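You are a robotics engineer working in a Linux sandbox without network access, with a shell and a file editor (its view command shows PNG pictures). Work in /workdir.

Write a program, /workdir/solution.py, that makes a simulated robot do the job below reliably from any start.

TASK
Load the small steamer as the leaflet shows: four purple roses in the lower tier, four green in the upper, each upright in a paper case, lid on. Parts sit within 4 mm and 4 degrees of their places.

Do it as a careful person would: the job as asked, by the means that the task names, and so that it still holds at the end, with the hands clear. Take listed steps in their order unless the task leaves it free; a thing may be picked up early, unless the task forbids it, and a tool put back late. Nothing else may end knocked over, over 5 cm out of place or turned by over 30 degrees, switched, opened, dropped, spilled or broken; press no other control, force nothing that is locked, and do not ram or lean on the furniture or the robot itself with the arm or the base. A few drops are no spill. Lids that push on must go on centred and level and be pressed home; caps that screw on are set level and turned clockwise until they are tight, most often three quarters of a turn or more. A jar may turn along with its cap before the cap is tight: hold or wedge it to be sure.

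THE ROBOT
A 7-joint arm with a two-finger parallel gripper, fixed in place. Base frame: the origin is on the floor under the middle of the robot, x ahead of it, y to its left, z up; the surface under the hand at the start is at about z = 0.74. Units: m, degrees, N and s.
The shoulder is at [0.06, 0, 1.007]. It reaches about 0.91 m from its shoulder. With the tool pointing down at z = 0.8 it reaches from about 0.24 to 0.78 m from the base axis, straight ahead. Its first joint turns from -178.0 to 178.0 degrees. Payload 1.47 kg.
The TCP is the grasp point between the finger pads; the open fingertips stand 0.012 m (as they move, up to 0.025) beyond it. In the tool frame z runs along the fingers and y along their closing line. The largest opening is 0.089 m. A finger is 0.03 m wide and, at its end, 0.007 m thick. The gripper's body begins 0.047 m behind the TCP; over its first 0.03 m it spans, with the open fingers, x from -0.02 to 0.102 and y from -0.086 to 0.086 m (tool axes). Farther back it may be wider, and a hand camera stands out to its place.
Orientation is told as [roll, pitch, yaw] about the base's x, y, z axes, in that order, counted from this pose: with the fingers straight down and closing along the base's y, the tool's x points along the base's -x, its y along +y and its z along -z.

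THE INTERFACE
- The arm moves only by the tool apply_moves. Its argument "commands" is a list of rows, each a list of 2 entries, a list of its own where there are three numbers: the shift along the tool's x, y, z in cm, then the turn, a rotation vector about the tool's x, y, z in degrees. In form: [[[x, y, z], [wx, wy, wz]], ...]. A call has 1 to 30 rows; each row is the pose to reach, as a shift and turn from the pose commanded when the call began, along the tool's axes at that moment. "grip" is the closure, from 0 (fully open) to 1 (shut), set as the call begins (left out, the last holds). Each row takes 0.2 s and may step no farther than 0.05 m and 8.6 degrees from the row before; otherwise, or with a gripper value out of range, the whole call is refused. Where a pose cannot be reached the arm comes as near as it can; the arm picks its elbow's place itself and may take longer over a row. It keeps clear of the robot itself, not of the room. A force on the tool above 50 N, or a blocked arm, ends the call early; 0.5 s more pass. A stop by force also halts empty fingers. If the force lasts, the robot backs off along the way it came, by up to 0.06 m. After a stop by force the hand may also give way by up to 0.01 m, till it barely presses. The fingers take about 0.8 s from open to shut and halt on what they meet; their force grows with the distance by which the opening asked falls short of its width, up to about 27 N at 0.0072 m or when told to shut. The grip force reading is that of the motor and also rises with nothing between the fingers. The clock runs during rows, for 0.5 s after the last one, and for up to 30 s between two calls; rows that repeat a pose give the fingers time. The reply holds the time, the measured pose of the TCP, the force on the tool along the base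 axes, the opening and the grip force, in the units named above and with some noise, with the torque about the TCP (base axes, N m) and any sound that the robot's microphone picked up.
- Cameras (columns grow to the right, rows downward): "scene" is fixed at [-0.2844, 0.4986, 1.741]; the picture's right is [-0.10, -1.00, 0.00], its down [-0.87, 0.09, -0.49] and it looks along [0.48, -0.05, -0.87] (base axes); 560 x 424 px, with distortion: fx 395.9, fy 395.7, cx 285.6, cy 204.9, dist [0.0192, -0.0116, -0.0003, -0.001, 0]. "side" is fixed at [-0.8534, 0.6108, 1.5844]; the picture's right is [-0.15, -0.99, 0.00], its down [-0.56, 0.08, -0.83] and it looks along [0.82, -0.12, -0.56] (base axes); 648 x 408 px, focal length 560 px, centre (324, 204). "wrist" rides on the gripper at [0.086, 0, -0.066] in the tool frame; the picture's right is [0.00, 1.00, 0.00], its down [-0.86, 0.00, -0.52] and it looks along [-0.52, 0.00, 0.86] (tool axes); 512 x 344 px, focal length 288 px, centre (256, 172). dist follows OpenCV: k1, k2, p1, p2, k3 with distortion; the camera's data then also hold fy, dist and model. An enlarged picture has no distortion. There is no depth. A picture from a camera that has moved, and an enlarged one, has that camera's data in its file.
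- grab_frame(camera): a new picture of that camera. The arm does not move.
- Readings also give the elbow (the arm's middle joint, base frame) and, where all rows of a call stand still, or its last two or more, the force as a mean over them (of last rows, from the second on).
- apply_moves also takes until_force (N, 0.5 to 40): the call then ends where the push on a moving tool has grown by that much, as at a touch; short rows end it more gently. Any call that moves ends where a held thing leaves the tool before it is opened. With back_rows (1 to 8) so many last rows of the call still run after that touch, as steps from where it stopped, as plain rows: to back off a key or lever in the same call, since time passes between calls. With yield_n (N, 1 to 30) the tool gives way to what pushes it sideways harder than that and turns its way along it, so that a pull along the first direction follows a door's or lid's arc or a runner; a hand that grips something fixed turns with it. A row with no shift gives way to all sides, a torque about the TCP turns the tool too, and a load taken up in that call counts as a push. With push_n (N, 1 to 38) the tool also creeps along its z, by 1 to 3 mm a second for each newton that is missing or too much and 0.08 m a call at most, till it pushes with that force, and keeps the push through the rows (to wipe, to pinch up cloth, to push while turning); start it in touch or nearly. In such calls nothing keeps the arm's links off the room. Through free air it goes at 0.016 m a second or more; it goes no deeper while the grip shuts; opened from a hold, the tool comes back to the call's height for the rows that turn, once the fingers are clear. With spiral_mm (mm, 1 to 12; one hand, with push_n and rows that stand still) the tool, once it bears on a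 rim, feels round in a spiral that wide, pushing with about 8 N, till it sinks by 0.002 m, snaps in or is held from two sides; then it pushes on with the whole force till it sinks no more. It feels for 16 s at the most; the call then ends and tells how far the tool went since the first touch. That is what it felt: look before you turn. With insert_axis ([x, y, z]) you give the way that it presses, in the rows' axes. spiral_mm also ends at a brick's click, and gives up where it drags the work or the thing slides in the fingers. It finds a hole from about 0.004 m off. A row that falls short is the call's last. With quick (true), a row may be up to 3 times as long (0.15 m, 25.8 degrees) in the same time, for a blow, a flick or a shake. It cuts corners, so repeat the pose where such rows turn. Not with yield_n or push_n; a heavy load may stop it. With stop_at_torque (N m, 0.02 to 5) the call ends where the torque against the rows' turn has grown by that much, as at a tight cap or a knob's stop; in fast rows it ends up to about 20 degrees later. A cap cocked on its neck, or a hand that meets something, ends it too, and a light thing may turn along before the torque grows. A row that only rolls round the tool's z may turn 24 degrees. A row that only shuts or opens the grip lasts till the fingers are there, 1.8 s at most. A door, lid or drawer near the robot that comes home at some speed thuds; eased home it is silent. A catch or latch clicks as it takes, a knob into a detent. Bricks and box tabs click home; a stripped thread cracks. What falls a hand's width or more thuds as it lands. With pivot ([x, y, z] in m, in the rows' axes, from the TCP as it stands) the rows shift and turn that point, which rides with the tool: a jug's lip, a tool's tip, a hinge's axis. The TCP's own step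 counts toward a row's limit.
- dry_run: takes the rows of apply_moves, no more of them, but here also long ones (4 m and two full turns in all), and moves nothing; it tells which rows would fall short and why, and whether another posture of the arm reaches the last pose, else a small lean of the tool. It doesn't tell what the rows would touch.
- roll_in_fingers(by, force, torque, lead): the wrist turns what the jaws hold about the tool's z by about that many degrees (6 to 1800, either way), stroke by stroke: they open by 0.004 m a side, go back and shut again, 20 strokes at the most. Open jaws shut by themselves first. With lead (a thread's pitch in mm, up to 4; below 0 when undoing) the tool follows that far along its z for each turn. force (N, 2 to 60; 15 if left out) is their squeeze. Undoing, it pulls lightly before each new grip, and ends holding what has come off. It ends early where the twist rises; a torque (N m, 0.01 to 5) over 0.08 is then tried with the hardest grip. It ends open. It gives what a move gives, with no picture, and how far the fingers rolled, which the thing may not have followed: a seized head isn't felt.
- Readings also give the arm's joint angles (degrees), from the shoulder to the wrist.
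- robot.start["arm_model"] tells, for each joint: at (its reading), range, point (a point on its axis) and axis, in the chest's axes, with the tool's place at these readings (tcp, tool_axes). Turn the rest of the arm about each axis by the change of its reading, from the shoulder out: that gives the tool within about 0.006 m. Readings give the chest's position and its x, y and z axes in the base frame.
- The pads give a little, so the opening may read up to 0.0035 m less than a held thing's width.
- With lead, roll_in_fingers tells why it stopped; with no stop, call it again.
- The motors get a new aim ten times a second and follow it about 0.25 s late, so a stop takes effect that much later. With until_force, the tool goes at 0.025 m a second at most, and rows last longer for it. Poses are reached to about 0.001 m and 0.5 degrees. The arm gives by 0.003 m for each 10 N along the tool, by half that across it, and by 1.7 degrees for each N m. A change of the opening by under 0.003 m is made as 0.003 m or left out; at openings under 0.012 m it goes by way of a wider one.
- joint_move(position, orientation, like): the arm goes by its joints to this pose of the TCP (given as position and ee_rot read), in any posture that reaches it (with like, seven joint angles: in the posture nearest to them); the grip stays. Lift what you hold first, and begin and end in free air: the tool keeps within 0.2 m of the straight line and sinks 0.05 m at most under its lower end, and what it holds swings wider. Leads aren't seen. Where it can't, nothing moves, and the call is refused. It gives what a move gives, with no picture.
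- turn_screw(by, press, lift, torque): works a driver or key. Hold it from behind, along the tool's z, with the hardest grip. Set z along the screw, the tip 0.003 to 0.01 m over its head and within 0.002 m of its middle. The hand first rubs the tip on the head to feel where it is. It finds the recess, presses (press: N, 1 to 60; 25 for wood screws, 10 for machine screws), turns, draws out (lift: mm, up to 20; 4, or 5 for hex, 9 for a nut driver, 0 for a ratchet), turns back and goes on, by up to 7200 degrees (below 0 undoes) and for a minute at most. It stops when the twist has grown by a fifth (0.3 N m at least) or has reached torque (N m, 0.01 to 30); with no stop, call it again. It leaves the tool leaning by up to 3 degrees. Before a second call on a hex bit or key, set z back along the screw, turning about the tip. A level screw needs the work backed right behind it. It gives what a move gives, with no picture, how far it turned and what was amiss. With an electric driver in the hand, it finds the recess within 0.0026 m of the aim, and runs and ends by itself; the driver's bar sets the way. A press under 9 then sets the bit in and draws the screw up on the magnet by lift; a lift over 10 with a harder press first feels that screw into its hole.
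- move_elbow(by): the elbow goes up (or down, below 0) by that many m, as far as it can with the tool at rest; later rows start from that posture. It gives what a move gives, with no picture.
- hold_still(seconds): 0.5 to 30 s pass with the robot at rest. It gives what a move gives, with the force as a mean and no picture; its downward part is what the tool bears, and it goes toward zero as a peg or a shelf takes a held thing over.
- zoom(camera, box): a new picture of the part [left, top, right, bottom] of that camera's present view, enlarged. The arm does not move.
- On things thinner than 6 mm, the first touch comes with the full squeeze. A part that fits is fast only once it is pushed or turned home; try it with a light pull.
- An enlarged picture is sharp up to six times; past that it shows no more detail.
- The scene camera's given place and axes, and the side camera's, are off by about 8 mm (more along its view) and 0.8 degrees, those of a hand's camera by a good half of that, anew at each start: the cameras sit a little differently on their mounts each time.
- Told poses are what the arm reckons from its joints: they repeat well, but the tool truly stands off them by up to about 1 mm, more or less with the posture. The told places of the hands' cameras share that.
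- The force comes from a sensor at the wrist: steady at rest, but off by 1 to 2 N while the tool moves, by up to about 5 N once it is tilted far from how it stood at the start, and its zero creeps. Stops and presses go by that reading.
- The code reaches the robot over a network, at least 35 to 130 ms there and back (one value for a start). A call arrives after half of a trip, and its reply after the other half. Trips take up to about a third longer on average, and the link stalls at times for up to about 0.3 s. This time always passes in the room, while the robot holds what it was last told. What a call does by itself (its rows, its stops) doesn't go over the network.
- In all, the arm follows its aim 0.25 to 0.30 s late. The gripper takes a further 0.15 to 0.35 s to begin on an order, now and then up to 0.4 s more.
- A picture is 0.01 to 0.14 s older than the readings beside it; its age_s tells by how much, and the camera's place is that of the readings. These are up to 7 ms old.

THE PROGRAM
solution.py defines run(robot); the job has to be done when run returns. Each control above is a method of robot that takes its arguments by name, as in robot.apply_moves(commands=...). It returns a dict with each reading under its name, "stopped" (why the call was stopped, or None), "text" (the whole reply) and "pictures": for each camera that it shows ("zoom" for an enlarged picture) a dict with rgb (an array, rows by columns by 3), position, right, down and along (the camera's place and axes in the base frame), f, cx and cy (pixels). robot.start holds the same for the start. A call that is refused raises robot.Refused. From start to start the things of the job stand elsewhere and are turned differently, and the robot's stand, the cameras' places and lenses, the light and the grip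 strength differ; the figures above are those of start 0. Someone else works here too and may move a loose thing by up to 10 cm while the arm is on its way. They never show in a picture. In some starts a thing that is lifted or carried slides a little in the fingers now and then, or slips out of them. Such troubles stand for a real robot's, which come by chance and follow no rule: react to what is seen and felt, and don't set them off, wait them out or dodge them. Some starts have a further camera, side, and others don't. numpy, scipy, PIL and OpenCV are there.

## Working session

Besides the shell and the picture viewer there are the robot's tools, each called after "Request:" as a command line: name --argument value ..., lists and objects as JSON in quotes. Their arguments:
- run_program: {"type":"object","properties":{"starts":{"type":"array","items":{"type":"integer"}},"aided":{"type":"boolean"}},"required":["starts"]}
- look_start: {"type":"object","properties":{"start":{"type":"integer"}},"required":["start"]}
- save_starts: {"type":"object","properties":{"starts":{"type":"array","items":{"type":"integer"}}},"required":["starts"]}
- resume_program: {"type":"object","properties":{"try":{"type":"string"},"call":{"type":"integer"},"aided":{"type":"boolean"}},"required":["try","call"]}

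Start 0 reads:
clock: 0.0
position: [0.3022, 0.4137, 1.0863]
ee_rot: [0.0, 0.0, 0.0]
ft_force: [0.0, 0.0, 0.0]
moment: [0.0, 0.0, 0.0]
finger_gap: 0.0888
grip_force: 0.0
joint angles: [58.5, 0.2, 1.1, 97.1, 0.0, 82.7, -120.4]
elbow: [0.0869, 0.0459, 1.3002]
chest position: [-0.0001, -0.0001, 1.0069]
chest axes: [[1.0, 0.0004, 0.0], [-0.0004, 1.0, 0.0], [0.0, 0.0, 1.0]]
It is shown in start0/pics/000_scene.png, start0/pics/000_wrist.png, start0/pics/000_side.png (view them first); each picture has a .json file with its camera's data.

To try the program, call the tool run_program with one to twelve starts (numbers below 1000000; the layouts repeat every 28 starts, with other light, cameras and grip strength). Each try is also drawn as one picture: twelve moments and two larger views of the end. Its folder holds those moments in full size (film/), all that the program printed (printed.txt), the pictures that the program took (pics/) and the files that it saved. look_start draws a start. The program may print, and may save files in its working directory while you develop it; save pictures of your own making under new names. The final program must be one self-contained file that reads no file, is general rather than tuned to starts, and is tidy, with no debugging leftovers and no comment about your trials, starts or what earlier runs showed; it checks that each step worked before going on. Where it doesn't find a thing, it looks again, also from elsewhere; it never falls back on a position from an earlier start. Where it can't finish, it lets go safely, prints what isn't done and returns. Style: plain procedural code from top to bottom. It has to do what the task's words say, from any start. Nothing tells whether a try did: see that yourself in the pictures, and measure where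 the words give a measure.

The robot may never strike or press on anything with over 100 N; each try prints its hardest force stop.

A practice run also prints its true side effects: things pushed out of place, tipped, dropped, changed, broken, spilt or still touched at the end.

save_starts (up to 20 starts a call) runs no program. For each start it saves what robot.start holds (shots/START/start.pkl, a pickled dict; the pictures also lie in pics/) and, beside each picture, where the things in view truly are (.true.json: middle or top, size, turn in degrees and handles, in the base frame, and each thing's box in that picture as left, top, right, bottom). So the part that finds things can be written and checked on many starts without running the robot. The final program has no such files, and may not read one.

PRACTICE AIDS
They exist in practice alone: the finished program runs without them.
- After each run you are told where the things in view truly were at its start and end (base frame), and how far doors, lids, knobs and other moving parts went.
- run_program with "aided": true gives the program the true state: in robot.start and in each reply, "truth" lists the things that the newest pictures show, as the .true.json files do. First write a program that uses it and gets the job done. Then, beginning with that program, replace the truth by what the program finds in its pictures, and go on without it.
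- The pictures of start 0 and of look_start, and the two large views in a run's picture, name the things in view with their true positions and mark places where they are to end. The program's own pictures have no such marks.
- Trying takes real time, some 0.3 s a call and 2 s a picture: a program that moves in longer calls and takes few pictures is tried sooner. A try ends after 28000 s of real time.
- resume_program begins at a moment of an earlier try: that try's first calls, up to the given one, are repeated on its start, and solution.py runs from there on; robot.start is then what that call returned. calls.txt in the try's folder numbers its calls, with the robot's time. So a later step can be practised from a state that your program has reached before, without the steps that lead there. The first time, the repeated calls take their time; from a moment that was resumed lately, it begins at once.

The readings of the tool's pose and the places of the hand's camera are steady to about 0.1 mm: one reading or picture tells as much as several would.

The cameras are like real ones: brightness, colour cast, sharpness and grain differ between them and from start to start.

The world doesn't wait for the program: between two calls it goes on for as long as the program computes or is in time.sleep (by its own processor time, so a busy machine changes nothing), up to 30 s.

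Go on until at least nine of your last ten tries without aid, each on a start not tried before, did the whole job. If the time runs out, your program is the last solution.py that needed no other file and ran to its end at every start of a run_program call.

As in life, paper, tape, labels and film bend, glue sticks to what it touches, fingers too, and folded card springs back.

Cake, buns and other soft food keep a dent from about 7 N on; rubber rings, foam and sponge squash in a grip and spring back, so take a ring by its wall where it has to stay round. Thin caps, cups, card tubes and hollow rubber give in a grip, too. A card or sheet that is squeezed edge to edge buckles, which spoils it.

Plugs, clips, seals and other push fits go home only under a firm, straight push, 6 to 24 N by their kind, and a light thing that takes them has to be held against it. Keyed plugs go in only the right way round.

```bash
cd /workdir; ls -laR . | head -50; cat start0/pics/*.json; nproc; free -g; python3 -c "import cv2,numpy,scipy;print(cv2.__version__,numpy.__version__,scipy.__version__)"
```

```text
.:
total 16
drwxr-xr-x  4 agent agent 4096 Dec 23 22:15 .
drwxr-xr-x 22 root  root  4096 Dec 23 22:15 ..
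drwxr-xr-x  2 agent agent 4096 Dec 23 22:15 pics
drwxr-xr-x  3 agent agent 4096 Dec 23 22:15 start0

./pics:
total 8
drwxr-xr-x 2 agent agent 4096 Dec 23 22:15 .
drwxr-xr-x 4 agent agent 4096 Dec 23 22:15 ..

./start0:
total 12
drwxr-xr-x 3 agent agent 4096 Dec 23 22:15 .
drwxr-xr-x 4 agent agent 4096 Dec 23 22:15 ..
drwxr-xr-x 2 agent agent 4096 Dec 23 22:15 pics

./start0/pics:
total 1024
drwxr-xr-x 2 agent agent   4096 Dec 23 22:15 .
drwxr-xr-x 3 agent agent   4096 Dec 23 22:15 ..
-rw-r--r-- 1 agent agent    278 Jan  1  1970 000_scene.json
-rw-r--r-- 1 agent agent 352382 Jan  1  1970 000_scene.png
-rw-r--r-- 1 agent agent    199 Jan  1  1970 000_side.json
-rw-r--r-- 1 agent agent 394695 Jan  1  1970 000_side.png
-rw-r--r-- 1 agent agent    196 Jan  1  1970 000_wrist.json
-rw-r--r-- 1 agent agent 272731 Jan  1  1970 000_wrist.png
{"position": [-0.2844, 0.4986, 1.741], "right": [-0.0973, -0.9953, 0.0], "down": [-0.8696, 0.0851, -0.4864], "along": [0.4841, -0.0474, -0.8737], "f": 395.9, "cx": 285.6, "cy": 204.9, "fy": 395.7, "dist": [0.0192, -0.0116, -0.0003, -0.001, 0], "model": "radial", "age_s": 0.047}{"position": [-0.8534, 0.6108, 1.5844], "right": [-0.1503, -0.9886, 0.0], "down": [-0.5559, 0.0845, -0.8269], "along": [0.8175, -0.1243, -0.5623], "f": 560.5, "cx": 324.0, "cy": 204.0, "age_s": 0.03}{"position": [0.2157, 0.4138, 1.1534], "right": [-0.0011, 1.0, -0.0002], "down": [0.8568, 0.0009, 0.5158], "along": [0.5158, 0.0004, -0.8568], "f": 288.4, "cx": 256.0, "cy": 172.0, "age_s": 0.027}2
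               total        used        free      shared  buff/cache   available
Mem:               3           0           3           0           0           3
Swap:              0           0           0
4.12.0 2.3.5 1.16.1
```

View /workdir/start0/pics/000_scene.png

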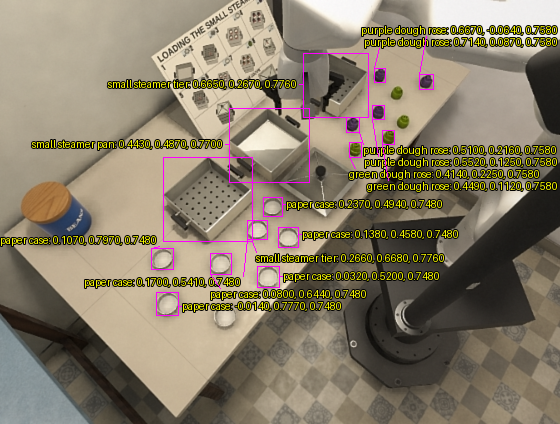

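View /workdir/start0/pics/000_wrist.png

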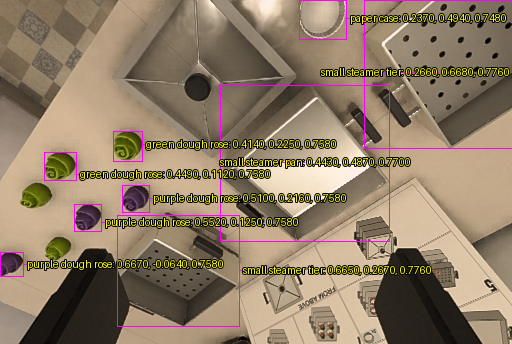

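View /workdir/start0/pics/000_side.png

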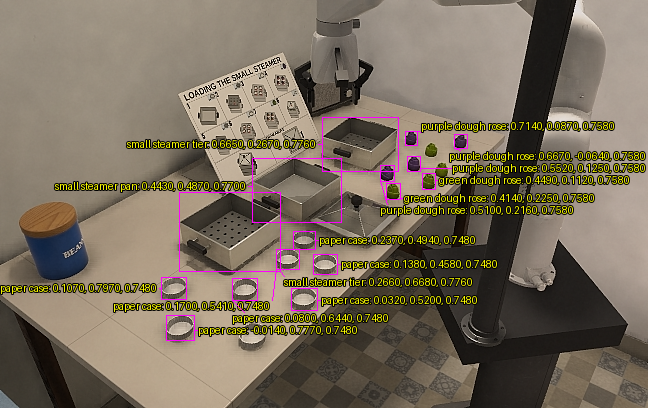

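Request:
save_starts --starts '[0,1,2,3,4,5,6,7,8,9,10,11,12,13,14,15,16,17,18,19]'

```text
shots/0: start.pkl, pics/000_scene.true.json, pics/000_wrist.true.json, pics/000_side.true.json
shots/1: start.pkl, pics/000_scene.true.json, pics/000_wrist.true.json, pics/000_side.true.json
shots/2: start.pkl, pics/000_scene.true.json, pics/000_wrist.true.json, pics/000_side.true.json
shots/3: start.pkl, pics/000_scene.true.json, pics/000_wrist.true.json, pics/000_side.true.json
shots/4: start.pkl, pics/000_scene.true.json, pics/000_wrist.true.json, pics/000_side.true.json
shots/5: start.pkl, pics/000_scene.true.json, pics/000_wrist.true.json, pics/000_side.true.json
shots/6: start.pkl, pics/000_scene.true.json, pics/000_wrist.true.json, pics/000_side.true.json
shots/7: start.pkl, pics/000_scene.true.json, pics/000_wrist.true.json, pics/000_side.true.json
shots/8: start.pkl, pics/000_scene.true.json, pics/000_wrist.true.json, pics/000_side.true.json
shots/9: start.pkl, pics/000_scene.true.json, pics/000_wrist.true.json, pics/000_side.true.json
shots/10: start.pkl, pics/000_scene.true.json, pics/000_wrist.true.json, pics/000_side.true.json
shots/11: start.pkl, pics/000_scene.true.json, pics/000_wrist.true.json, pics/000_side.true.json
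shots/12: start.pkl, pics/000_scene.true.json, pics/000_wrist.true.json, pics/000_side.true.json
shots/13: start.pkl, pics/000_scene.true.json, pics/000_wrist.true.json, pics/000_side.true.json
shots/14: start.pkl, pics/000_scene.true.json, pics/000_wrist.true.json, pics/000_side.true.json
shots/15: start.pkl, pics/000_scene.true.json, pics/000_wrist.true.json, pics/000_side.true.json
shots/16: start.pkl, pics/000_scene.true.json, pics/000_wrist.true.json, pics/000_side.true.json
shots/17: start.pkl, pics/000_scene.true.json, pics/000_wrist.true.json, pics/000_side.true.json
shots/18: start.pkl, pics/000_scene.true.json, pics/000_wrist.true.json, pics/000_side.true.json
shots/19: start.pkl, pics/000_scene.true.json, pics/000_wrist.true.json, pics/000_side.true.json
```

```bash
cd /workdir; ls -R shots | head -40; cat shots/0/pics/*scene*.true.json
```

```text
shots:
0
1
10
11
12
13
14
15
16
17
18
19
2
3
4
5
6
7
8
9

shots/0:
pics
start.pkl

shots/0/pics:
000_scene.json
000_scene.png
000_scene.true.json
000_side.json
000_side.png
000_side.true.json
000_wrist.json
000_wrist.png
000_wrist.true.json

shots/1:
pics
start.pkl
{"time_s": 0.0, "things": [{"name": "small steamer pan", "centre": [0.443, 0.487, 0.77], "size": [0.228, 0.17, 0.06], "yaw": -47.0, "tilt": 0, "foot_top_z": [0.74, 0.8], "box": [229, 108, 309, 182]}, {"name": "small steamer tier", "centre": [0.266, 0.668, 0.776], "size": [0.228, 0.17, 0.072], "yaw": -46.0, "tilt": 0, "foot_top_z": [0.74, 0.812], "box": [163, 157, 252, 241]}, {"name": "paper case", "centre": [0.237, 0.494, 0.748], "size": [0.056, 0.053, 0.017], "yaw": -39.0, "tilt": 0, "foot_top_z": [0.74, 0.757], "box": [263, 197, 282, 216]}, {"name": "purple dough rose", "centre": [0.51, 0.216, 0.758], "size": [0.042, 0.042, 0.036], "yaw": -8.0, "tilt":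 0, "foot_top_z": [0.74, 0.776], "box": [346, 117, 359, 132]}, {"name": "paper case", "centre": [0.17, 0.541, 0.748], "size": [0.056, 0.053, 0.017], "yaw": -28.0, "tilt": 0, "foot_top_z": [0.74, 0.757], "box": [247, 220, 267, 239]}, {"name": "purple dough rose", "centre": [0.714, 0.087, 0.758], "size": [0.042, 0.042, 0.036], "yaw": 23.0, "tilt": 0, "foot_top_z": [0.74, 0.776], "box": [374, 68, 385, 82]}, {"name": "paper case", "centre": [0.08, 0.644, 0.748], "size": [0.056, 0.053, 0.017], "yaw": -166.0, "tilt": 0, "foot_top_z": [0.74, 0.757], "box": [210, 253, 231, 274]}, {"name": "purple dough rose", "centre": [0.667, -0.064, 0.758], "size": [0.042, 0.042, 0.036], "yaw": -56.0, "tilt": 0, "foot_top_z": [0.74, 0.776], "box": [419, 74, 433, 89]}, {"name": "paper case", "centre": [-0.014, 0.777, 0.748], "size": [0.056, 0.053, 0.017], "yaw": 145.0, "tilt": 0, "foot_top_z": [0.74, 0.757], "box": [156, 292, 178, 315]}, {"name": "purple dough rose", "centre": [0.552, 0.125, 0.758], "size": [0.042, 0.042, 0.036], "yaw": 76.0, "tilt": 0, "foot_top_z": [0.74, 0.776], "box": [372, 105, 384, 119]}, {"name": "small steamer tier", "centre": [0.665, 0.267, 0.776], "size": [0.228, 0.17, 0.072], "yaw": -41.0, "tilt": 0, "foot_top_z": [0.74, 0.812], "box": [303, 53, 368, 117]}, {"name": "paper case", "centre": [0.138, 0.458, 0.748], "size": [0.056, 0.053, 0.017], "yaw": -56.0, "tilt": 0, "foot_top_z": [0.74, 0.757], "box": [278, 227, 298, 247]}, {"name": "green dough rose", "centre": [0.414, 0.225, 0.758], "size": [0.042, 0.042, 0.036], "yaw": 73.0, "tilt": 0, "foot_top_z": [0.74, 0.776], "box": [349, 142, 361, 157]}, {"name": "paper case", "centre": [0.107, 0.797, 0.748], "size": [0.056, 0.053, 0.017], "yaw": -64.0, "tilt": 0, "foot_top_z": [0.74, 0.757], "box": [151, 248, 173, 269]}, {"name":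 "green dough rose", "centre": [0.449, 0.112, 0.758], "size": [0.042, 0.042, 0.036], "yaw": 57.0, "tilt": 0, "foot_top_z": [0.74, 0.776], "box": [382, 130, 394, 144]}, {"name": "paper case", "centre": [0.032, 0.52, 0.748], "size": [0.056, 0.053, 0.017], "yaw": -29.0, "tilt": 0, "foot_top_z": [0.74, 0.757], "box": [257, 266, 279, 287]}]}
```

Request:
save_starts --starts '[20,21,22,23,24,25,26,27]'

```text
shots/20: start.pkl, pics/000_scene.true.json, pics/000_wrist.true.json, pics/000_side.true.json
shots/21: start.pkl, pics/000_scene.true.json, pics/000_wrist.true.json, pics/000_side.true.json
shots/22: start.pkl, pics/000_scene.true.json, pics/000_wrist.true.json, pics/000_side.true.json
shots/23: start.pkl, pics/000_scene.true.json, pics/000_wrist.true.json, pics/000_side.true.json
shots/24: start.pkl, pics/000_scene.true.json, pics/000_wrist.true.json, pics/000_side.true.json
shots/25: start.pkl, pics/000_scene.true.json, pics/000_wrist.true.json, pics/000_side.true.json
shots/26: start.pkl, pics/000_scene.true.json, pics/000_wrist.true.json, pics/000_side.true.json
shots/27: start.pkl, pics/000_scene.true.json, pics/000_wrist.true.json, pics/000_side.true.json
```

```bash
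cd /workdir; python3 -c "
import pickle,json
d=pickle.load(open('shots/0/start.pkl','rb'))
for k,v in d.items():
    if k=='pictures':
        for c,p in v.items(): print(c,{a:(b if a!='rgb' else b.shape) for a,b in p.items()})
    else: print(k,':',v)
"
for c in wrist side; do cat shots/0/pics/000_$c.true.json; echo; done
```

```text
stopped : None
text : clock: 0.0
position: [0.3022, 0.4137, 1.0863]
ee_rot: [0.0, 0.0, 0.0]
ft_force: [0.0, 0.0, 0.0]
moment: [0.0, 0.0, 0.0]
finger_gap: 0.0888
grip_force: 0.0
joint angles: [58.5, 0.2, 1.1, 97.1, 0.0, 82.7, -120.4]
elbow: [0.0869, 0.0459, 1.3002]
chest position: [-0.0001, -0.0001, 1.0069]
chest axes: [[1.0, 0.0004, 0.0], [-0.0004, 1.0, 0.0], [0.0, 0.0, 1.0]]
clock : 0.0
position : [0.3022, 0.4137, 1.0863]
ee_rot : [0.0, 0.0, 0.0]
ft_force : [0.0, 0.0, 0.0]
moment : [0.0, 0.0, 0.0]
finger_gap : 0.0888
grip_force : 0.0
joint angles : [58.5, 0.2, 1.1, 97.1, 0.0, 82.7, -120.4]
elbow : [0.0869, 0.0459, 1.3002]
chest position : [-0.0001, -0.0001, 1.0069]
chest axes : [[1.0, 0.0004, 0.0], [-0.0004, 1.0, 0.0], [0.0, 0.0, 1.0]]
scene {'position': array([-0.2844,  0.4986,  1.741 ]), 'right': array([-0.0973, -0.9953,  0.    ]), 'down': array([-0.8696,  0.0851, -0.4864]), 'along': array([ 0.4841, -0.0474, -0.8737]), 'f': 395.9, 'cx': 285.6, 'cy': 204.9, 'fy': 395.7, 'dist': array([ 0.0192, -0.0116, -0.0003, -0.001 ,  0.    ]), 'model': 'radial', 'age_s': 0.047, 'rgb': (424, 560, 3)}
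wrist {'position': array([0.2157, 0.4138, 1.1534]), 'right': array([-1.1e-03,  1.0e+00, -2.0e-04]), 'down': array([0.8568, 0.0009, 0.5158]), 'along': array([ 5.158e-01,  4.000e-04, -8.568e-01]), 'f': 288.4, 'cx': 256.0, 'cy': 172.0, 'age_s': 0.027, 'rgb': (344, 512, 3)}
side {'position': array([-0.8534,  0.6108,  1.5844]), 'right': array([-0.1503, -0.9886,  0.    ]), 'down': array([-0.5559,  0.0845, -0.8269]), 'along': array([ 0.8175, -0.1243, -0.5623]), 'f': 560.5, 'cx': 324.0, 'cy': 204.0, 'age_s': 0.03, 'rgb': (408, 648, 3)}
arm_model : {'at': [58.51, 0.22, 1.12, 97.08, -0.01, 82.72, -120.37], 'range': [[-175.0, 175.0], [-116.0, 118.0], [-175.0, 175.0], [-3.0, 181.0], [-175.0, 175.0], [-95.0, 178.0], [-175.0, 175.0]], 'point': [[0.06, 0.0, 0.0], [0.06, 0.0, 0.0], [0.0606, 0.0009, 0.293], [0.0871, 0.0462, 0.2928], [0.2639, 0.3478, 0.3262], [0.2639, 0.3478, 0.3262], [0.3023, 0.4134, 0.2291]], 'axis': [[0.0, 0.0, 1.0], [-0.8528, 0.5223, 0.0], [0.002, 0.0032, 1.0], [-0.8628, 0.5056, 0.0001], [0.5015, 0.8558, -0.127], [-0.8628, 0.5056, -0.0001], [-0.0001, -0.0003, -1.0]], 'slides': [False, False, False, False, False, False, False], 'tcp': [0.3023, 0.4134, 0.0794], 'tool_axes': [[-1.0, -0.0001, 0.0001], [-0.0001, 1.0, -0.0003], [-0.0001, -0.0003, -1.0]]}
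{"time_s": 0.0, "things": [{"name": "small steamer pan", "centre": [0.443, 0.487, 0.77], "size": [0.228, 0.17, 0.06], "yaw": -47.0, "tilt": 0, "foot_top_z": [0.74, 0.8], "box": [220, 85, 389, 241]}, {"name": "small steamer tier", "centre": [0.266, 0.668, 0.776], "size": [0.228, 0.17, 0.072], "yaw": -46.0, "tilt": 0, "foot_top_z": [0.74, 0.812], "box": [364, 0, 512, 148]}, {"name": "paper case", "centre": [0.237, 0.494, 0.748], "size": [0.056, 0.053, 0.017], "yaw": -39.0, "tilt": 0, "foot_top_z": [0.74, 0.757], "box": [299, 0, 346, 39]}, {"name": "purple dough rose", "centre": [0.51, 0.216, 0.758], "size": [0.042, 0.042, 0.036], "yaw": -8.0, "tilt": 0, "foot_top_z": [0.74, 0.776], "box": [122, 185, 149, 212]}, {"name": "paper case", "centre": [0.17, 0.541, 0.748], "size": [0.056, 0.053, 0.017], "yaw": -28.0, "tilt": 0, "foot_top_z": [0.74, 0.757]}, {"name": "purple dough rose", "centre": [0.714, 0.087, 0.758], "size": [0.042, 0.042, 0.036], "yaw": 23.0, "tilt": 0, "foot_top_z": [0.74, 0.776]}, {"name": "paper case", "centre": [0.08, 0.644, 0.748], "size": [0.056, 0.053, 0.017], "yaw": -166.0, "tilt": 0, "foot_top_z": [0.74, 0.757]}, {"name": "purple dough rose", "centre": [0.667, -0.064, 0.758], "size": [0.042, 0.042, 0.036], "yaw": -56.0, "tilt": 0, "foot_top_z": [0.74, 0.776], "box": [0, 252, 23, 276]}, {"name": "paper case", "centre": [-0.014, 0.777, 0.748], "size": [0.056, 0.053, 0.017], "yaw": 145.0, "tilt": 0, "foot_top_z": [0.74, 0.757]}, {"name": "purple dough rose", "centre": [0.552, 0.125, 0.758], "size": [0.042, 0.042, 0.036], "yaw": 76.0, "tilt": 0, "foot_top_z": [0.74, 0.776], "box": [74, 204, 101, 231]}, {"name": "small steamer tier", "centre": [0.665, 0.267, 0.776], "size": [0.228, 0.17, 0.072], "yaw": -41.0, "tilt": 0, "foot_top_z": [0.74, 0.812], "box": [117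, 215, 239, 326]}, {"name": "paper case", "centre": [0.138, 0.458, 0.748], "size": [0.056, 0.053, 0.017], "yaw": -56.0, "tilt": 0, "foot_top_z": [0.74, 0.757]}, {"name": "green dough rose", "centre": [0.414, 0.225, 0.758], "size": [0.042, 0.042, 0.036], "yaw": 73.0, "tilt": 0, "foot_top_z": [0.74, 0.776], "box": [113, 131, 142, 161]}, {"name": "paper case", "centre": [0.107, 0.797, 0.748], "size": [0.056, 0.053, 0.017], "yaw": -64.0, "tilt": 0, "foot_top_z": [0.74, 0.757]}, {"name": "green dough rose", "centre": [0.449, 0.112, 0.758], "size": [0.042, 0.042, 0.036], "yaw": 57.0, "tilt": 0, "foot_top_z": [0.74, 0.776], "box": [44, 152, 76, 180]}, {"name": "paper case", "centre": [0.032, 0.52, 0.748], "size": [0.056, 0.053, 0.017], "yaw": -29.0, "tilt": 0, "foot_top_z": [0.74, 0.757]}]}
{"time_s": 0.0, "things": [{"name": "small steamer pan", "centre": [0.443, 0.487, 0.77], "size": [0.228, 0.17, 0.06], "yaw": -47.0, "tilt": 0, "foot_top_z": [0.74, 0.8], "box": [252, 158, 341, 222]}, {"name": "small steamer tier", "centre": [0.266, 0.668, 0.776], "size": [0.228, 0.17, 0.072], "yaw": -46.0, "tilt": 0, "foot_top_z": [0.74, 0.812], "box": [179, 192, 280, 271]}, {"name": "paper case", "centre": [0.237, 0.494, 0.748], "size": [0.056, 0.053, 0.017], "yaw": -39.0, "tilt": 0, "foot_top_z": [0.74, 0.757], "box": [293, 231, 315, 249]}, {"name": "purple dough rose", "centre": [0.51, 0.216, 0.758], "size": [0.042, 0.042, 0.036], "yaw": -8.0, "tilt": 0, "foot_top_z": [0.74, 0.776], "box": [380, 165, 394, 181]}, {"name": "paper case", "centre": [0.17, 0.541, 0.748], "size": [0.056, 0.053, 0.017], "yaw": -28.0, "tilt": 0, "foot_top_z": [0.74, 0.757], "box": [276, 249, 299, 269]}, {"name": "purple dough rose", "centre": [0.714, 0.087, 0.758], "size": [0.042, 0.042, 0.036], "yaw": 23.0, "tilt":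 0, "foot_top_z": [0.74, 0.776], "box": [405, 131, 417, 145]}, {"name": "paper case", "centre": [0.08, 0.644, 0.748], "size": [0.056, 0.053, 0.017], "yaw": -166.0, "tilt": 0, "foot_top_z": [0.74, 0.757], "box": [232, 278, 257, 300]}, {"name": "purple dough rose", "centre": [0.667, -0.064, 0.758], "size": [0.042, 0.042, 0.036], "yaw": -56.0, "tilt": 0, "foot_top_z": [0.74, 0.776], "box": [454, 134, 467, 148]}, {"name": "paper case", "centre": [-0.014, 0.777, 0.748], "size": [0.056, 0.053, 0.017], "yaw": 145.0, "tilt": 0, "foot_top_z": [0.74, 0.757], "box": [166, 315, 194, 340]}, {"name": "purple dough rose", "centre": [0.552, 0.125, 0.758], "size": [0.042, 0.042, 0.036], "yaw": 76.0, "tilt": 0, "foot_top_z": [0.74, 0.776], "box": [407, 156, 420, 171]}, {"name": "small steamer tier", "centre": [0.665, 0.267, 0.776], "size": [0.228, 0.17, 0.072], "yaw": -41.0, "tilt": 0, "foot_top_z": [0.74, 0.812], "box": [322, 117, 398, 171]}, {"name": "paper case", "centre": [0.138, 0.458, 0.748], "size": [0.056, 0.053, 0.017], "yaw": -56.0, "tilt": 0, "foot_top_z": [0.74, 0.757], "box": [313, 254, 337, 274]}, {"name": "green dough rose", "centre": [0.414, 0.225, 0.758], "size": [0.042, 0.042, 0.036], "yaw": 73.0, "tilt": 0, "foot_top_z": [0.74, 0.776], "box": [386, 183, 400, 199]}, {"name": "paper case", "centre": [0.107, 0.797, 0.748], "size": [0.056, 0.053, 0.017], "yaw": -64.0, "tilt": 0, "foot_top_z": [0.74, 0.757], "box": [161, 277, 186, 299]}, {"name": "green dough rose", "centre": [0.449, 0.112, 0.758], "size": [0.042, 0.042, 0.036], "yaw": 57.0, "tilt": 0, "foot_top_z": [0.74, 0.776], "box": [422, 173, 435, 189]}, {"name": "paper case", "centre": [0.032, 0.52, 0.748], "size": [0.056, 0.053, 0.017], "yaw": -29.0, "tilt": 0, "foot_top_z": [0.74, 0.757], "box": [291, 288, 317, 310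]}]}
```

```bash
cd /workdir; mkdir -p v; cat > mont.py <<'E'
import pickle,numpy as np,cv2,sys
cam=sys.argv[1]; ids=list(map(int,sys.argv[3:]))
ims=[]
for i in ids:
    d=pickle.load(open(f'shots/{i}/start.pkl','rb'))
    if cam not in d['pictures']: continue
    im=d['pictures'][cam]['rgb'][:,:,::-1].copy()
    cv2.putText(im,str(i),(5,20),0,0.7,(0,0,255),2)
    ims.append(im)
h=max(i.shape[0] for i in ims); w=max(i.shape[1] for i in ims)
ims=[cv2.copyMakeBorder(i,0,h-i.shape[0],0,w-i.shape[1],0) for i in ims]
while len(ims)%3: ims.append(ims[0]*0)
cv2.imwrite(sys.argv[2],np.vstack([np.hstack(ims[i:i+3]) for i in range(0,len(ims),3)]))
E
python3 mont.py scene v/a.png 0 1 2 3 4 5 6 7 8; python3 mont.py scene v/b.png 9 10 11 12 13 14 15 16 17;  python3 mont.py wrist v/c.png 0 1 2 3 4 5 6 7 8
python3 -c "
import pickle,json,numpy as np
for i in range(28):
    d=pickle.load(open(f'shots/{i}/start.pkl','rb'))
    print(i,d['position'],d['ee_rot'],d['chest position'],d['joint angles'],{c:(p['rgb'].shape[:2],p['f']) for c,p in d['pictures'].items()}, d['pictures']['scene']['position'])
"
```

```text
0 [0.3022, 0.4137, 1.0863] [0.0, 0.0, 0.0] [-0.0001, -0.0001, 1.0069] [58.5, 0.2, 1.1, 97.1, 0.0, 82.7, -120.4] {'scene': ((424, 560), 395.9), 'wrist': ((344, 512), 288.4), 'side': ((408, 648), 560.5)} [-0.2844  0.4986  1.741 ]
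1 [0.3855, 0.1, 1.0841] [0.1, 0.0, -0.1] [-0.0001, -0.0, 1.0069] [71.2, -37.1, -38.0, 122.0, -21.7, 88.9, -140.2] {'scene': ((424, 560), 583.9), 'wrist': ((344, 512), 288.4), 'side': ((408, 648), 560.5)} [-0.2533  0.89    1.7478]
2 [0.4168, 0.0583, 1.0541] [0.0, -0.1, -0.1] [0.0001, 0.0, 1.007] [83.0, -45.8, -50.9, 122.6, -33.8, 90.2, -137.8] {'scene': ((424, 560), 393.5), 'wrist': ((344, 512), 288.4), 'side': ((408, 648), 560.5)} [-0.2458  0.4395  1.696 ]
3 [0.4535, -0.0943, 0.9967] [0.0, 0.0, 0.0] [0.0, -0.0001, 1.0071] [-100.7, -50.4, 64.7, 122.7, 44.3, 86.2, 129.0] {'scene': ((424, 560), 471.0), 'wrist': ((344, 512), 288.4), 'side': ((408, 648), 560.5)} [0.0624 0.845  1.5239]
4 [0.2065, 0.3462, 1.0264] [0.0, -0.1, 0.0] [-0.0001, -0.0002, 1.007] [63.7, -19.9, 2.9, 127.1, 1.0, 72.8, -113.9] {'scene': ((424, 560), 462.4), 'wrist': ((344, 512), 288.4), 'side': ((408, 648), 560.5)} [ 0.6281 -0.2987  1.715 ]
5 [0.4276, 0.1764, 1.0899] [0.0, -0.1, 0.0] [0.0001, 0.0002, 1.0071] [80.2, -20.7, -44.7, 110.6, -14.5, 84.5, -141.2] {'scene': ((424, 560), 401.7), 'wrist': ((344, 512), 288.4), 'side': ((408, 648), 452.1)} [-0.1924  0.5834  1.6903]
6 [0.4217, 0.3278, 1.0442] [0.1, 0.0, 0.0] [-0.0, 0.0, 1.0071] [40.2, 1.6, 2.0, 102.3, 0.0, 76.0, -137.8] {'scene': ((424, 560), 431.6), 'wrist': ((344, 512), 288.4), 'side': ((408, 648), 560.5)} [ 0.4928 -0.5912  1.5689]
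7 [0.4352, 0.3085, 1.0299] [-0.1, 0.1, 0.0] [0.0001, 0.0, 1.0069] [37.2, 1.4, 2.2, 104.9, 0.0, 73.8, -140.5] {'scene': ((424, 560), 583.9), 'wrist': ((344, 512), 288.4), 'side': ((408, 648), 423.1)} [-0.4948  0.6236  1.8283]
8 [0.5276, -0.0138, 1.0311] [0.0, 0.0, 0.0] [-0.0001, 0.0, 1.0069] [95.3, -35.4, -77.2, 106.6, -34.7, 83.7, -154.7] {'scene': ((424, 560), 468.5), 'wrist': ((344, 512), 288.4), 'side': ((408, 648), 560.5)} [-0.4766  0.3376  1.5184]
9 [0.1603, 0.3503, 1.0304] [0.0, 0.0, 0.1] [-0.0, -0.0, 1.007] [71.3, -22.2, 2.3, 128.4, 0.8, 73.9, -106.8] {'scene': ((424, 560), 583.9), 'wrist': ((344, 512), 288.4), 'side': ((408, 648), 463.8)} [-1.1375  0.5585  1.8573]
10 [0.474, -0.2452, 0.9949] [0.1, 0.1, 0.0] [-0.0001, -0.0001, 1.0069] [-23.9, 1.3, -6.9, 110.7, 0.2, 68.1, 149.3] {'scene': ((424, 560), 583.9), 'wrist': ((344, 512), 288.4), 'side': ((408, 648), 431.3)} [0.1129 1.2041 1.6394]
11 [0.3905, 0.2721, 1.0884] [-0.1, 0.0, 0.0] [0.0, 0.0002, 1.007] [40.4, -9.7, -0.9, 107.4, -0.2, 82.3, -140.4] {'scene': ((424, 560), 409.9), 'wrist': ((344, 512), 288.4), 'side': ((408, 648), 560.5)} [-0.3261  0.4833  1.6934]
12 [0.4634, 0.0174, 1.0337] [0.0, -0.1, 0.0] [0.0, -0.0001, 1.0071] [84.4, -42.1, -60.9, 118.6, -36.0, 86.0, -145.9] {'scene': ((424, 560), 438.3), 'wrist': ((344, 512), 288.4), 'side': ((408, 648), 560.5)} [2.0000e-04 5.6350e-01 1.6132e+00]
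13 [0.1668, 0.5017, 1.09] [0.0, 0.0, 0.1] [0.0002, 0.0001, 1.0069] [77.1, 7.1, 1.0, 88.2, -0.1, 84.6, -102.0] {'scene': ((424, 560), 385.2), 'wrist': ((344, 512), 288.4), 'side': ((408, 648), 560.5)} [ 0.6111 -0.3273  1.7305]
14 [0.3793, 0.278, 1.077] [-0.1, 0.0, 0.1] [-0.0, -0.0001, 1.0071] [41.0, -10.7, 0.0, 110.3, 0.0, 80.5, -139.0] {'scene': ((424, 560), 450.6), 'wrist': ((344, 512), 288.4), 'side': ((408, 648), 560.5)} [-0.3925  0.6401  1.5632]
15 [0.4415, 0.285, 1.0387] [0.0, 0.0, 0.1] [0.0001, 0.0001, 1.0069] [36.4, -0.6, 0.3, 105.8, 0.0, 74.8, -143.3] {'scene': ((424, 560), 583.9), 'wrist': ((344, 512), 288.4), 'side': ((408, 648), 560.5)} [-0.6093  0.51    1.8336]
16 [0.3869, 0.3679, 1.0931] [0.0, 0.0, 0.0] [-0.0, 0.0, 1.007] [47.2, 3.0, 1.2, 92.7, -0.1, 84.3, -131.6] {'scene': ((424, 560), 428.7), 'wrist': ((344, 512), 288.4), 'side': ((408, 648), 560.5)} [ 0.1643 -0.5276  1.6932]
17 [0.2011, 0.3423, 1.049] [0.0, -0.1, 0.0] [0.0, 0.0002, 1.0071] [67.3, -21.3, 0.3, 124.6, 0.0, 76.6, -112.5] {'scene': ((424, 560), 424.2), 'wrist': ((344, 512), 288.4), 'side': ((408, 648), 560.5)} [-0.3883  0.8076  1.4174]
18 [0.1022, 0.4253, 1.0298] [-0.1, 0.0, 0.2] [0.0001, 0.0, 1.007] [83.2, -9.9, 1.0, 117.2, 0.1, 72.8, -96.0] {'scene': ((424, 560), 488.9), 'wrist': ((344, 512), 288.4), 'side': ((408, 648), 462.1)} [ 0.3555 -0.5221  1.5172]
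19 [0.3952, -0.138, 1.0984] [0.0, 0.0, 0.0] [0.0001, -0.0001, 1.007] [-37.0, -22.6, 11.5, 117.0, 4.4, 85.2, 153.2] {'scene': ((424, 560), 395.6), 'wrist': ((344, 512), 288.4), 'side': ((408, 648), 560.5)} [0.1763 0.6463 1.7404]
20 [0.444, -0.171, 1.0258] [0.0, 0.0, 0.1] [0.0001, 0.0, 1.007] [-45.4, -11.9, 19.5, 119.1, 4.1, 72.2, 152.4] {'scene': ((424, 560), 396.9), 'wrist': ((344, 512), 288.4), 'side': ((408, 648), 560.5)} [0.1545 0.6274 1.7289]
21 [0.3895, 0.0388, 1.0926] [0.0, -0.1, 0.0] [-0.0001, -0.0001, 1.007] [76.1, -47.1, -43.3, 120.6, -30.4, 96.4, -140.4] {'scene': ((424, 560), 550.1), 'wrist': ((344, 512), 288.4), 'side': ((408, 648), 537.9)} [-0.5664  0.5525  1.9567]
22 [0.4348, 0.1918, 1.0172] [0.0, -0.1, 0.0] [-0.0, -0.0, 1.0069] [66.3, -13.7, -35.6, 120.2, -8.4, 71.1, -145.8] {'scene': ((424, 560), 583.9), 'wrist': ((344, 512), 288.4), 'side': ((408, 648), 560.5)} [0.6886 0.9341 1.8918]
23 [0.4017, -0.126, 1.0602] [0.0, 0.0, 0.0] [0.0001, 0.0001, 1.007] [-26.5, -22.5, 5.1, 123.7, 2.0, 78.7, 157.8] {'scene': ((424, 560), 406.6), 'wrist': ((344, 512), 288.4), 'side': ((408, 648), 560.5)} [0.1424 0.8465 1.4522]
24 [0.02, 0.3981, 1.0766] [0.0, 0.0, 0.0] [0.0001, -0.0002, 1.0068] [94.5, -15.3, 1.1, 114.8, 0.3, 80.4, -84.6] {'scene': ((424, 560), 388.7), 'wrist': ((344, 512), 288.4), 'side': ((408, 648), 445.9)} [-0.2183  0.6821  1.7532]
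25 [0.1383, 0.5025, 1.0847] [0.0, 0.0, 0.0] [-0.0001, 0.0002, 1.0069] [80.5, 6.1, 0.7, 90.3, -0.1, 83.6, -98.9] {'scene': ((424, 560), 404.7), 'wrist': ((344, 512), 288.4), 'side': ((408, 648), 436.7)} [ 0.5278 -0.4151  1.6569]
26 [0.3492, 0.1514, 1.0785] [-0.1, 0.0, 0.0] [0.0, -0.0001, 1.007] [62.5, -33.6, -25.2, 125.6, -13.7, 85.5, -137.8] {'scene': ((424, 560), 453.5), 'wrist': ((344, 512), 288.4), 'side': ((408, 648), 560.5)} [0.1632 0.8776 1.6868]
27 [0.4383, -0.3045, 1.053] [0.0, 0.0, 0.0] [0.0, -0.0, 1.0069] [-36.2, 1.2, -2.6, 101.4, 0.1, 77.4, 141.1] {'scene': ((424, 560), 403.7), 'wrist': ((344, 512), 288.4), 'side': ((408, 648), 560.5)} [0.1674 0.7082 1.6187]
```

View /workdir/v/a.png

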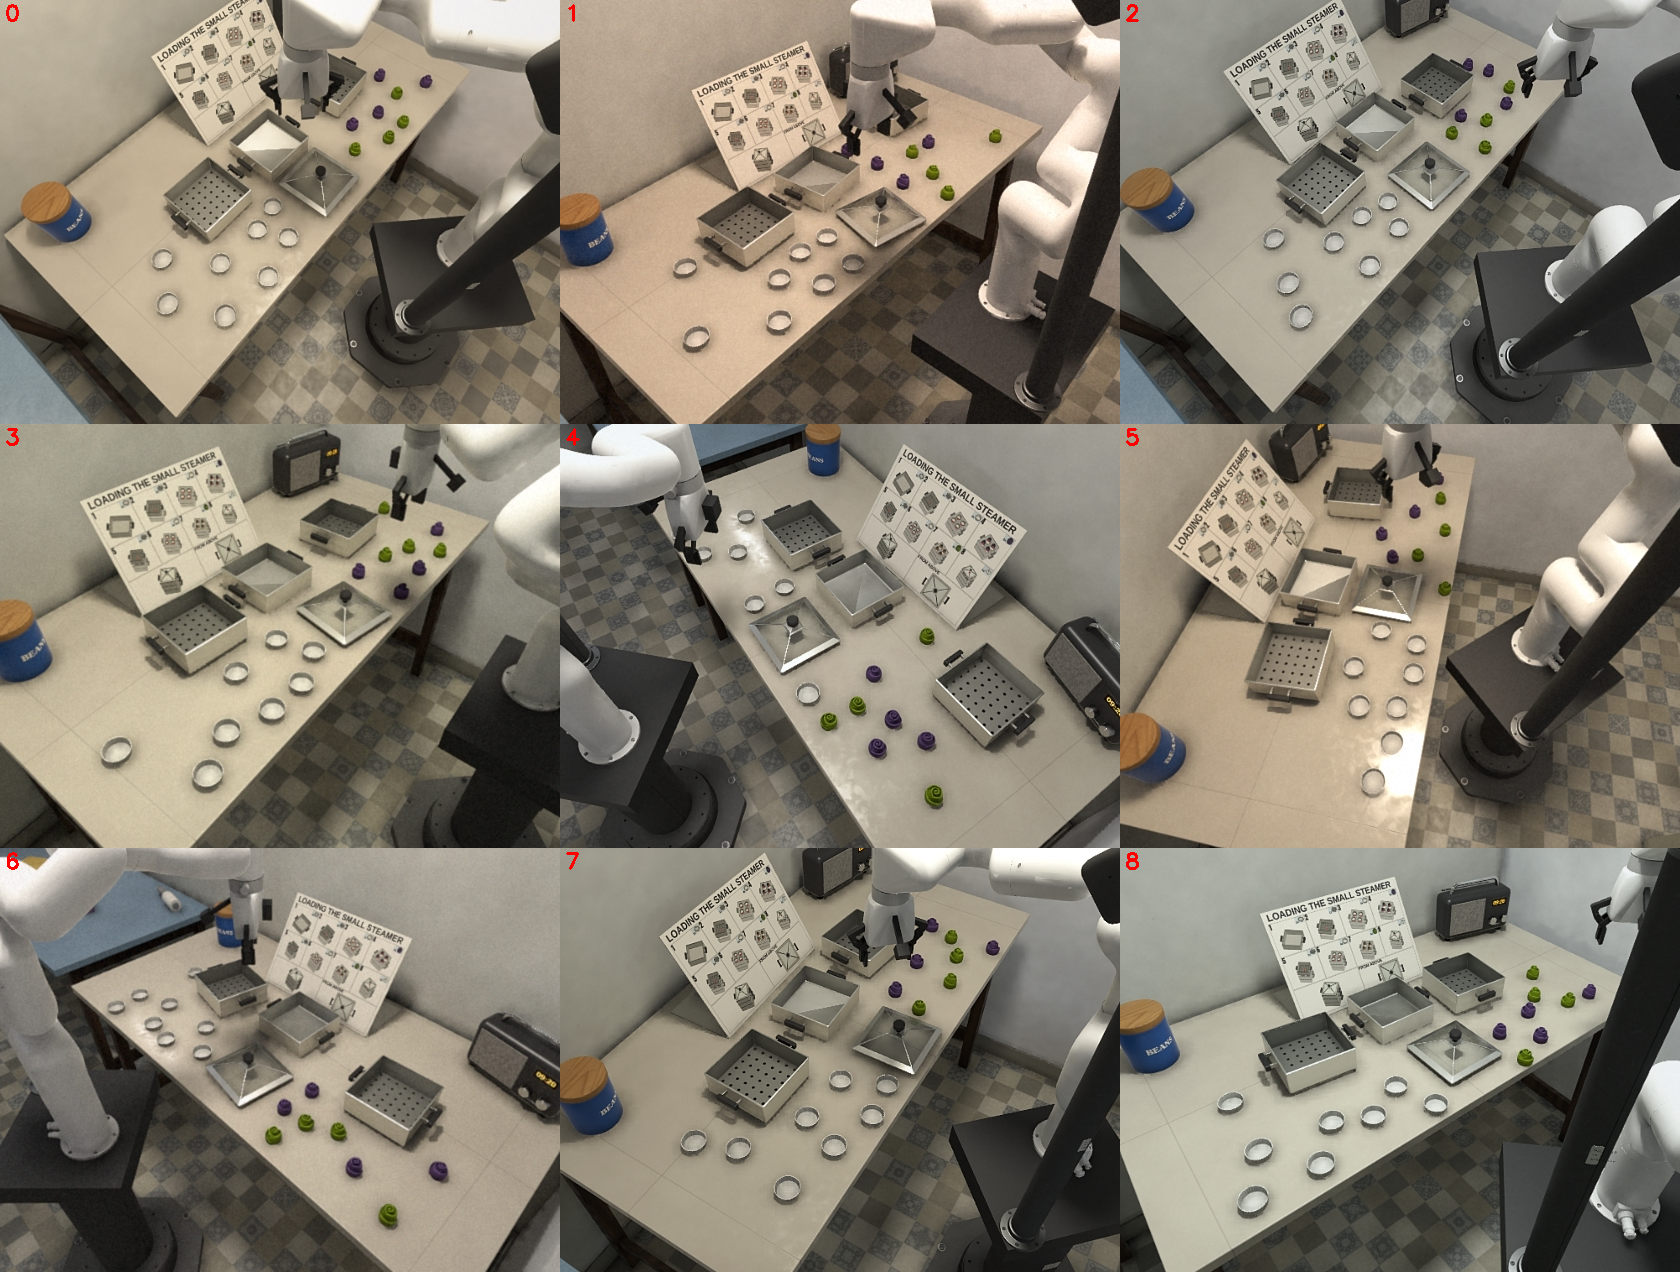

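View /workdir/v/c.png

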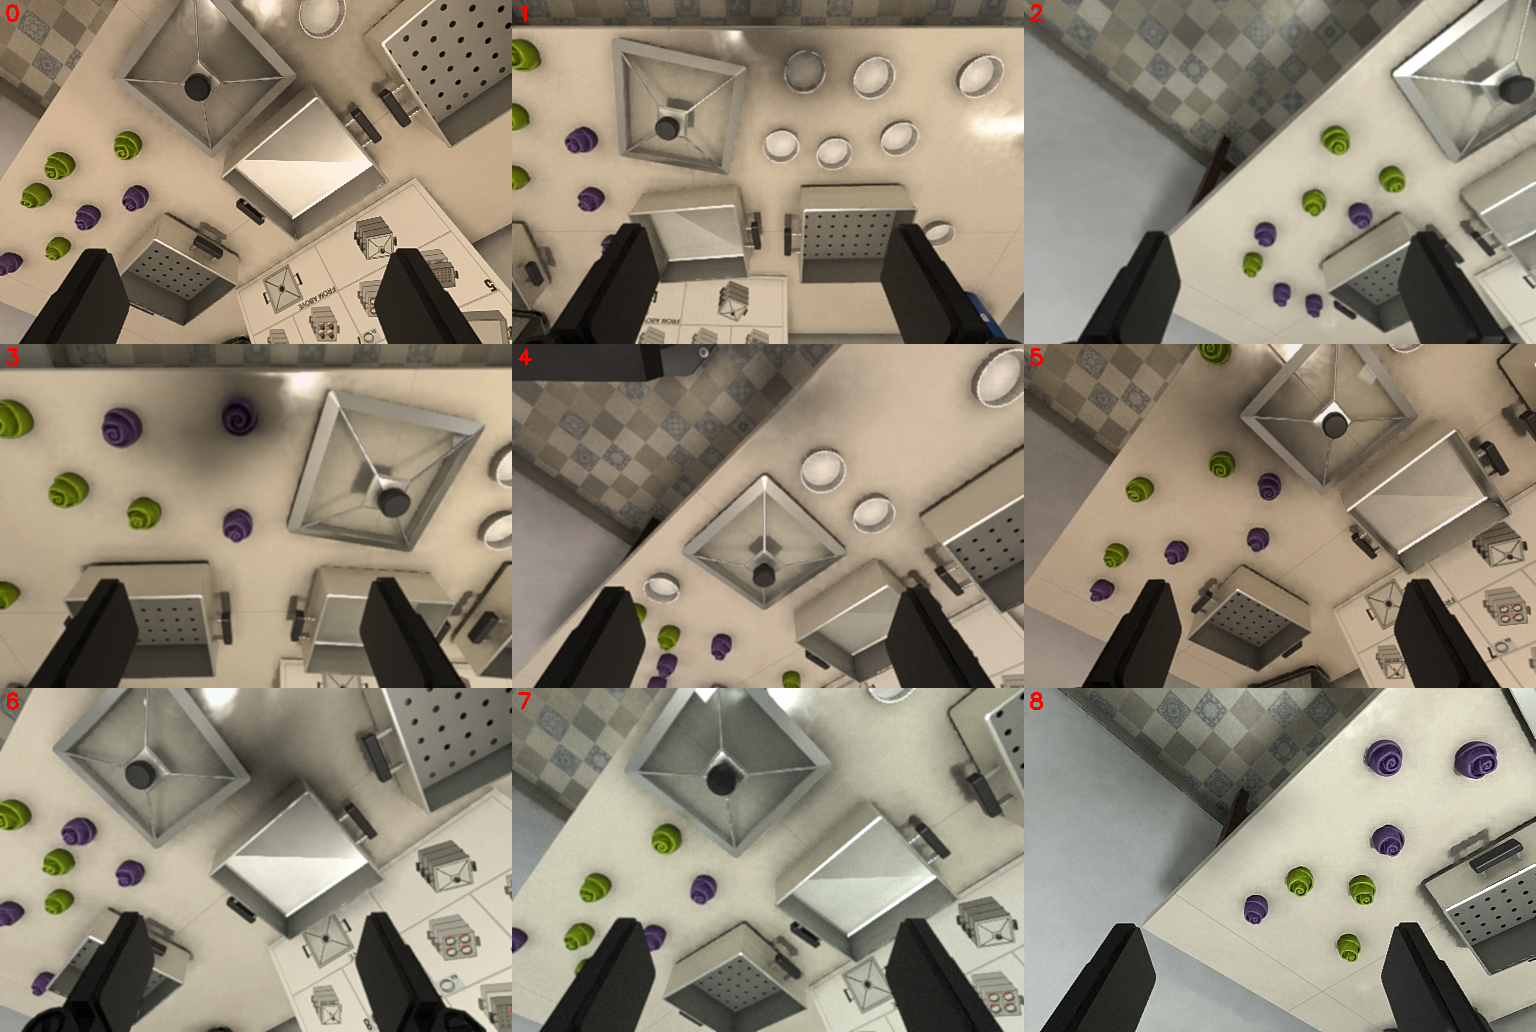

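```bash
cd /workdir; cat > solution.py <<'E'
import numpy as np, cv2, pickle
def run(robot):
    print(robot.start.get('truth'))
    for cam,box in [('scene',[70,10,260,190]),('scene',[75,50,175,140]),('scene',[150,20,250,110]),('scene',[100,100,200,190]),('scene',[160,70,260,160]),('scene',[135,150,255,260]),('scene',[215,110,320,200]),('scene',[290,145,395,230]),('scene',[200,195,330,290]),('scene',[345,70,455,185])]:
        r=robot.zoom(camera=cam,box=box)
        p=r['pictures']['zoom']
        print({k:(v if k!='rgb' else v.shape) for k,v in p.items()}, r['clock'] if 'clock' in r else r.keys())
    print(r['text'])
    r=robot.grab_frame(camera='wrist')
    print(r)
E
```

```text
(no output)
```

Request:
run_program --starts '[3]' --aided true

```text
start 3: the program ran to its end; ended at 1 s after 11 calls; force stops 0; side effects: none; picture: runs/003_start3/film.png
truly, at the start (base frame, m): small steamer pan middle [0.733, 0.076, 0.77], turned -95.0 degrees; small steamer tier middle [0.728, 0.337, 0.776], turned -97.0 degrees; paper case middle [0.575, 0.231, 0.748], turned -22.0 degrees; purple dough rose middle [0.43, -0.108, 0.758], turned -103.0 degrees; paper case middle [0.453, 0.577, 0.748], turned 17.0 degrees; purple dough rose middle [0.565, -0.115, 0.758], turned -10.0 degrees; paper case middle [0.62, 0.647, 0.748], turned 85.0 degrees; purple dough rose middle [0.49, -0.453, 0.758], turned -96.0 degrees; paper case middle [0.579, 0.366, 0.748], turned 111.0 degrees; purple dough rose middle [0.443, -0.233, 0.758], turned 64.0 degrees; small steamer tier middle [0.715, -0.24, 0.776], turned -89.0 degrees; paper case middle [0.485, 0.209, 0.748], turned 85.0 degrees; green dough rose middle [0.546, -0.231, 0.758], turned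 -73.0 degrees; paper case middle [0.449, 0.302, 0.748], turned 57.0 degrees; green dough rose middle [0.515, -0.314, 0.758], turned 47.0 degrees; paper case middle [0.453, 0.395, 0.748], turned -70.0 degrees
truly, at the end (base frame, m): small steamer pan middle [0.733, 0.076, 0.77], turned -95.0 degrees; small steamer tier middle [0.728, 0.337, 0.776], turned -97.0 degrees; paper case middle [0.575, 0.231, 0.748], turned -22.0 degrees; purple dough rose middle [0.43, -0.108, 0.758], turned -103.0 degrees; paper case middle [0.453, 0.577, 0.748], turned 17.0 degrees; purple dough rose middle [0.565, -0.115, 0.758], turned -10.0 degrees; paper case middle [0.62, 0.647, 0.748], turned 85.0 degrees; purple dough rose middle [0.49, -0.453, 0.758], turned -96.0 degrees; paper case middle [0.579, 0.366, 0.748], turned 111.0 degrees; purple dough rose middle [0.443, -0.233, 0.758], turned 64.0 degrees; small steamer tier middle [0.715, -0.24, 0.776], turned -89.0 degrees; paper case middle [0.485, 0.209, 0.748], turned 85.0 degrees; green dough rose middle [0.546, -0.231, 0.758], turned -73.0 degrees; paper case middle [0.449, 0.302, 0.748], turned 57.0 degrees; green dough rose middle [0.515, -0.314, 0.758], turned 47.0 degrees; paper case middle [0.453, 0.395, 0.748], turned -70.0 degrees
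, 'foot_top_z': [0.74, 0.776]}, {'name': 'paper case', 'centre': [0.579, 0.366, 0.748], 'size': [0.056, 0.053, 0.017], 'yaw': 111.0, 'tilt': 0, 'foot_top_z': [0.74, 0.757]}, {'name': 'purple dough rose', 'centre': [0.443, -0.233, 0.758], 'size': [0.042, 0.042, 0.036], 'yaw': 64.0, 'tilt': 0, 'foot_top_z': [0.74, 0.776]}, {'name': 'small steamer tier', 'centre': [0.715, -0.24, 0.776], 'size': [0.228, 0.17, 0.072], 'yaw': -89.0, 'tilt': 0, 'foot_top_z': [0.74, 0.812]}, {'name': 'paper case', 'centre': [0.485, 0.209, 0.748], 'size': [0.056, 0.053, 0.017], 'yaw': 85.0, 'tilt': 0, 'foot_top_z': [0.74, 0.757]}, {'name': 'green dough rose', 'centre': [0.546, -0.231, 0.758], 'size': [0.042, 0.042, 0.036], 'yaw': -73.0, 'tilt': 0, 'foot_top_z': [0.74, 0.776]}, {'name': 'paper case', 'centre': [0.449, 0.302, 0.748], 'size': [0.056, 0.053, 0.017], 'yaw': 57.0, 'tilt': 0, 'foot_top_z': [0.74, 0.757]}, {'name': 'green dough rose', 'centre': [0.515, -0.314, 0.758], 'size': [0.042, 0.042, 0.036], 'yaw': 47.0, 'tilt': 0, 'foot_top_z': [0.74, 0.776]}, {'name': 'paper case', 'centre': [0.453, 0.395, 0.748], 'size': [0.056, 0.053, 0.017], 'yaw': -70.0, 'tilt': 0, 'foot_top_z': [0.74, 0.757]}], 'pictures': {'wrist': {'position': array([ 0.3669, -0.0942,  1.0639]), 'right': array([-2.7e-03,  1.0e+00,  5.0e-04]), 'down': array([0.8557, 0.0021, 0.5175]), 'along': array([ 0.5175,  0.0018, -0.8557]), 'f': 288.4, 'cx': 256.0, 'cy': 172.0, 'age_s': 0.027, 'rgb': array([[[ 96,  90,  83],
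        [ 95,  90,  81],
        [ 99,  93,  85],
        ...,
        [ 99,  90,  72],
        [ 99,  90,  72],
        [ 98,  89,  71]],

       [[ 99,  94,  86],
        [ 98,  93,  84],
        [ 98,  94,  84],
        ...,
        [100,  91,  73],
        [ 98,  90,  72],
        [ 99,  90,  73]],

       [[102,  97,  89],
        [101,  95,  87],
        [101,  96,  87],
        ...,
        [ 98,  90,  72],
        [ 98,  89,  72],
        [ 98,  88,  72]],

       ...,

       [[139, 126, 105],
        [139, 127, 106],
        [138, 126, 106],
        ...,
        [213, 196, 170],
        [219, 203, 175],
        [219, 201, 175]],

       [[137, 124, 104],
        [137, 125, 104],
        [136, 124, 104],
        ...,
        [211, 195, 168],
        [218, 202, 175],
        [219, 202, 175]],

       [[130, 118,  98],
        [135, 121, 101],
        [135, 122, 102],
        ...,
        [209, 194, 167],
        [217, 201, 174],
        [219, 202, 175]]], shape=(344, 512, 3), dtype=uint8)}}}
```

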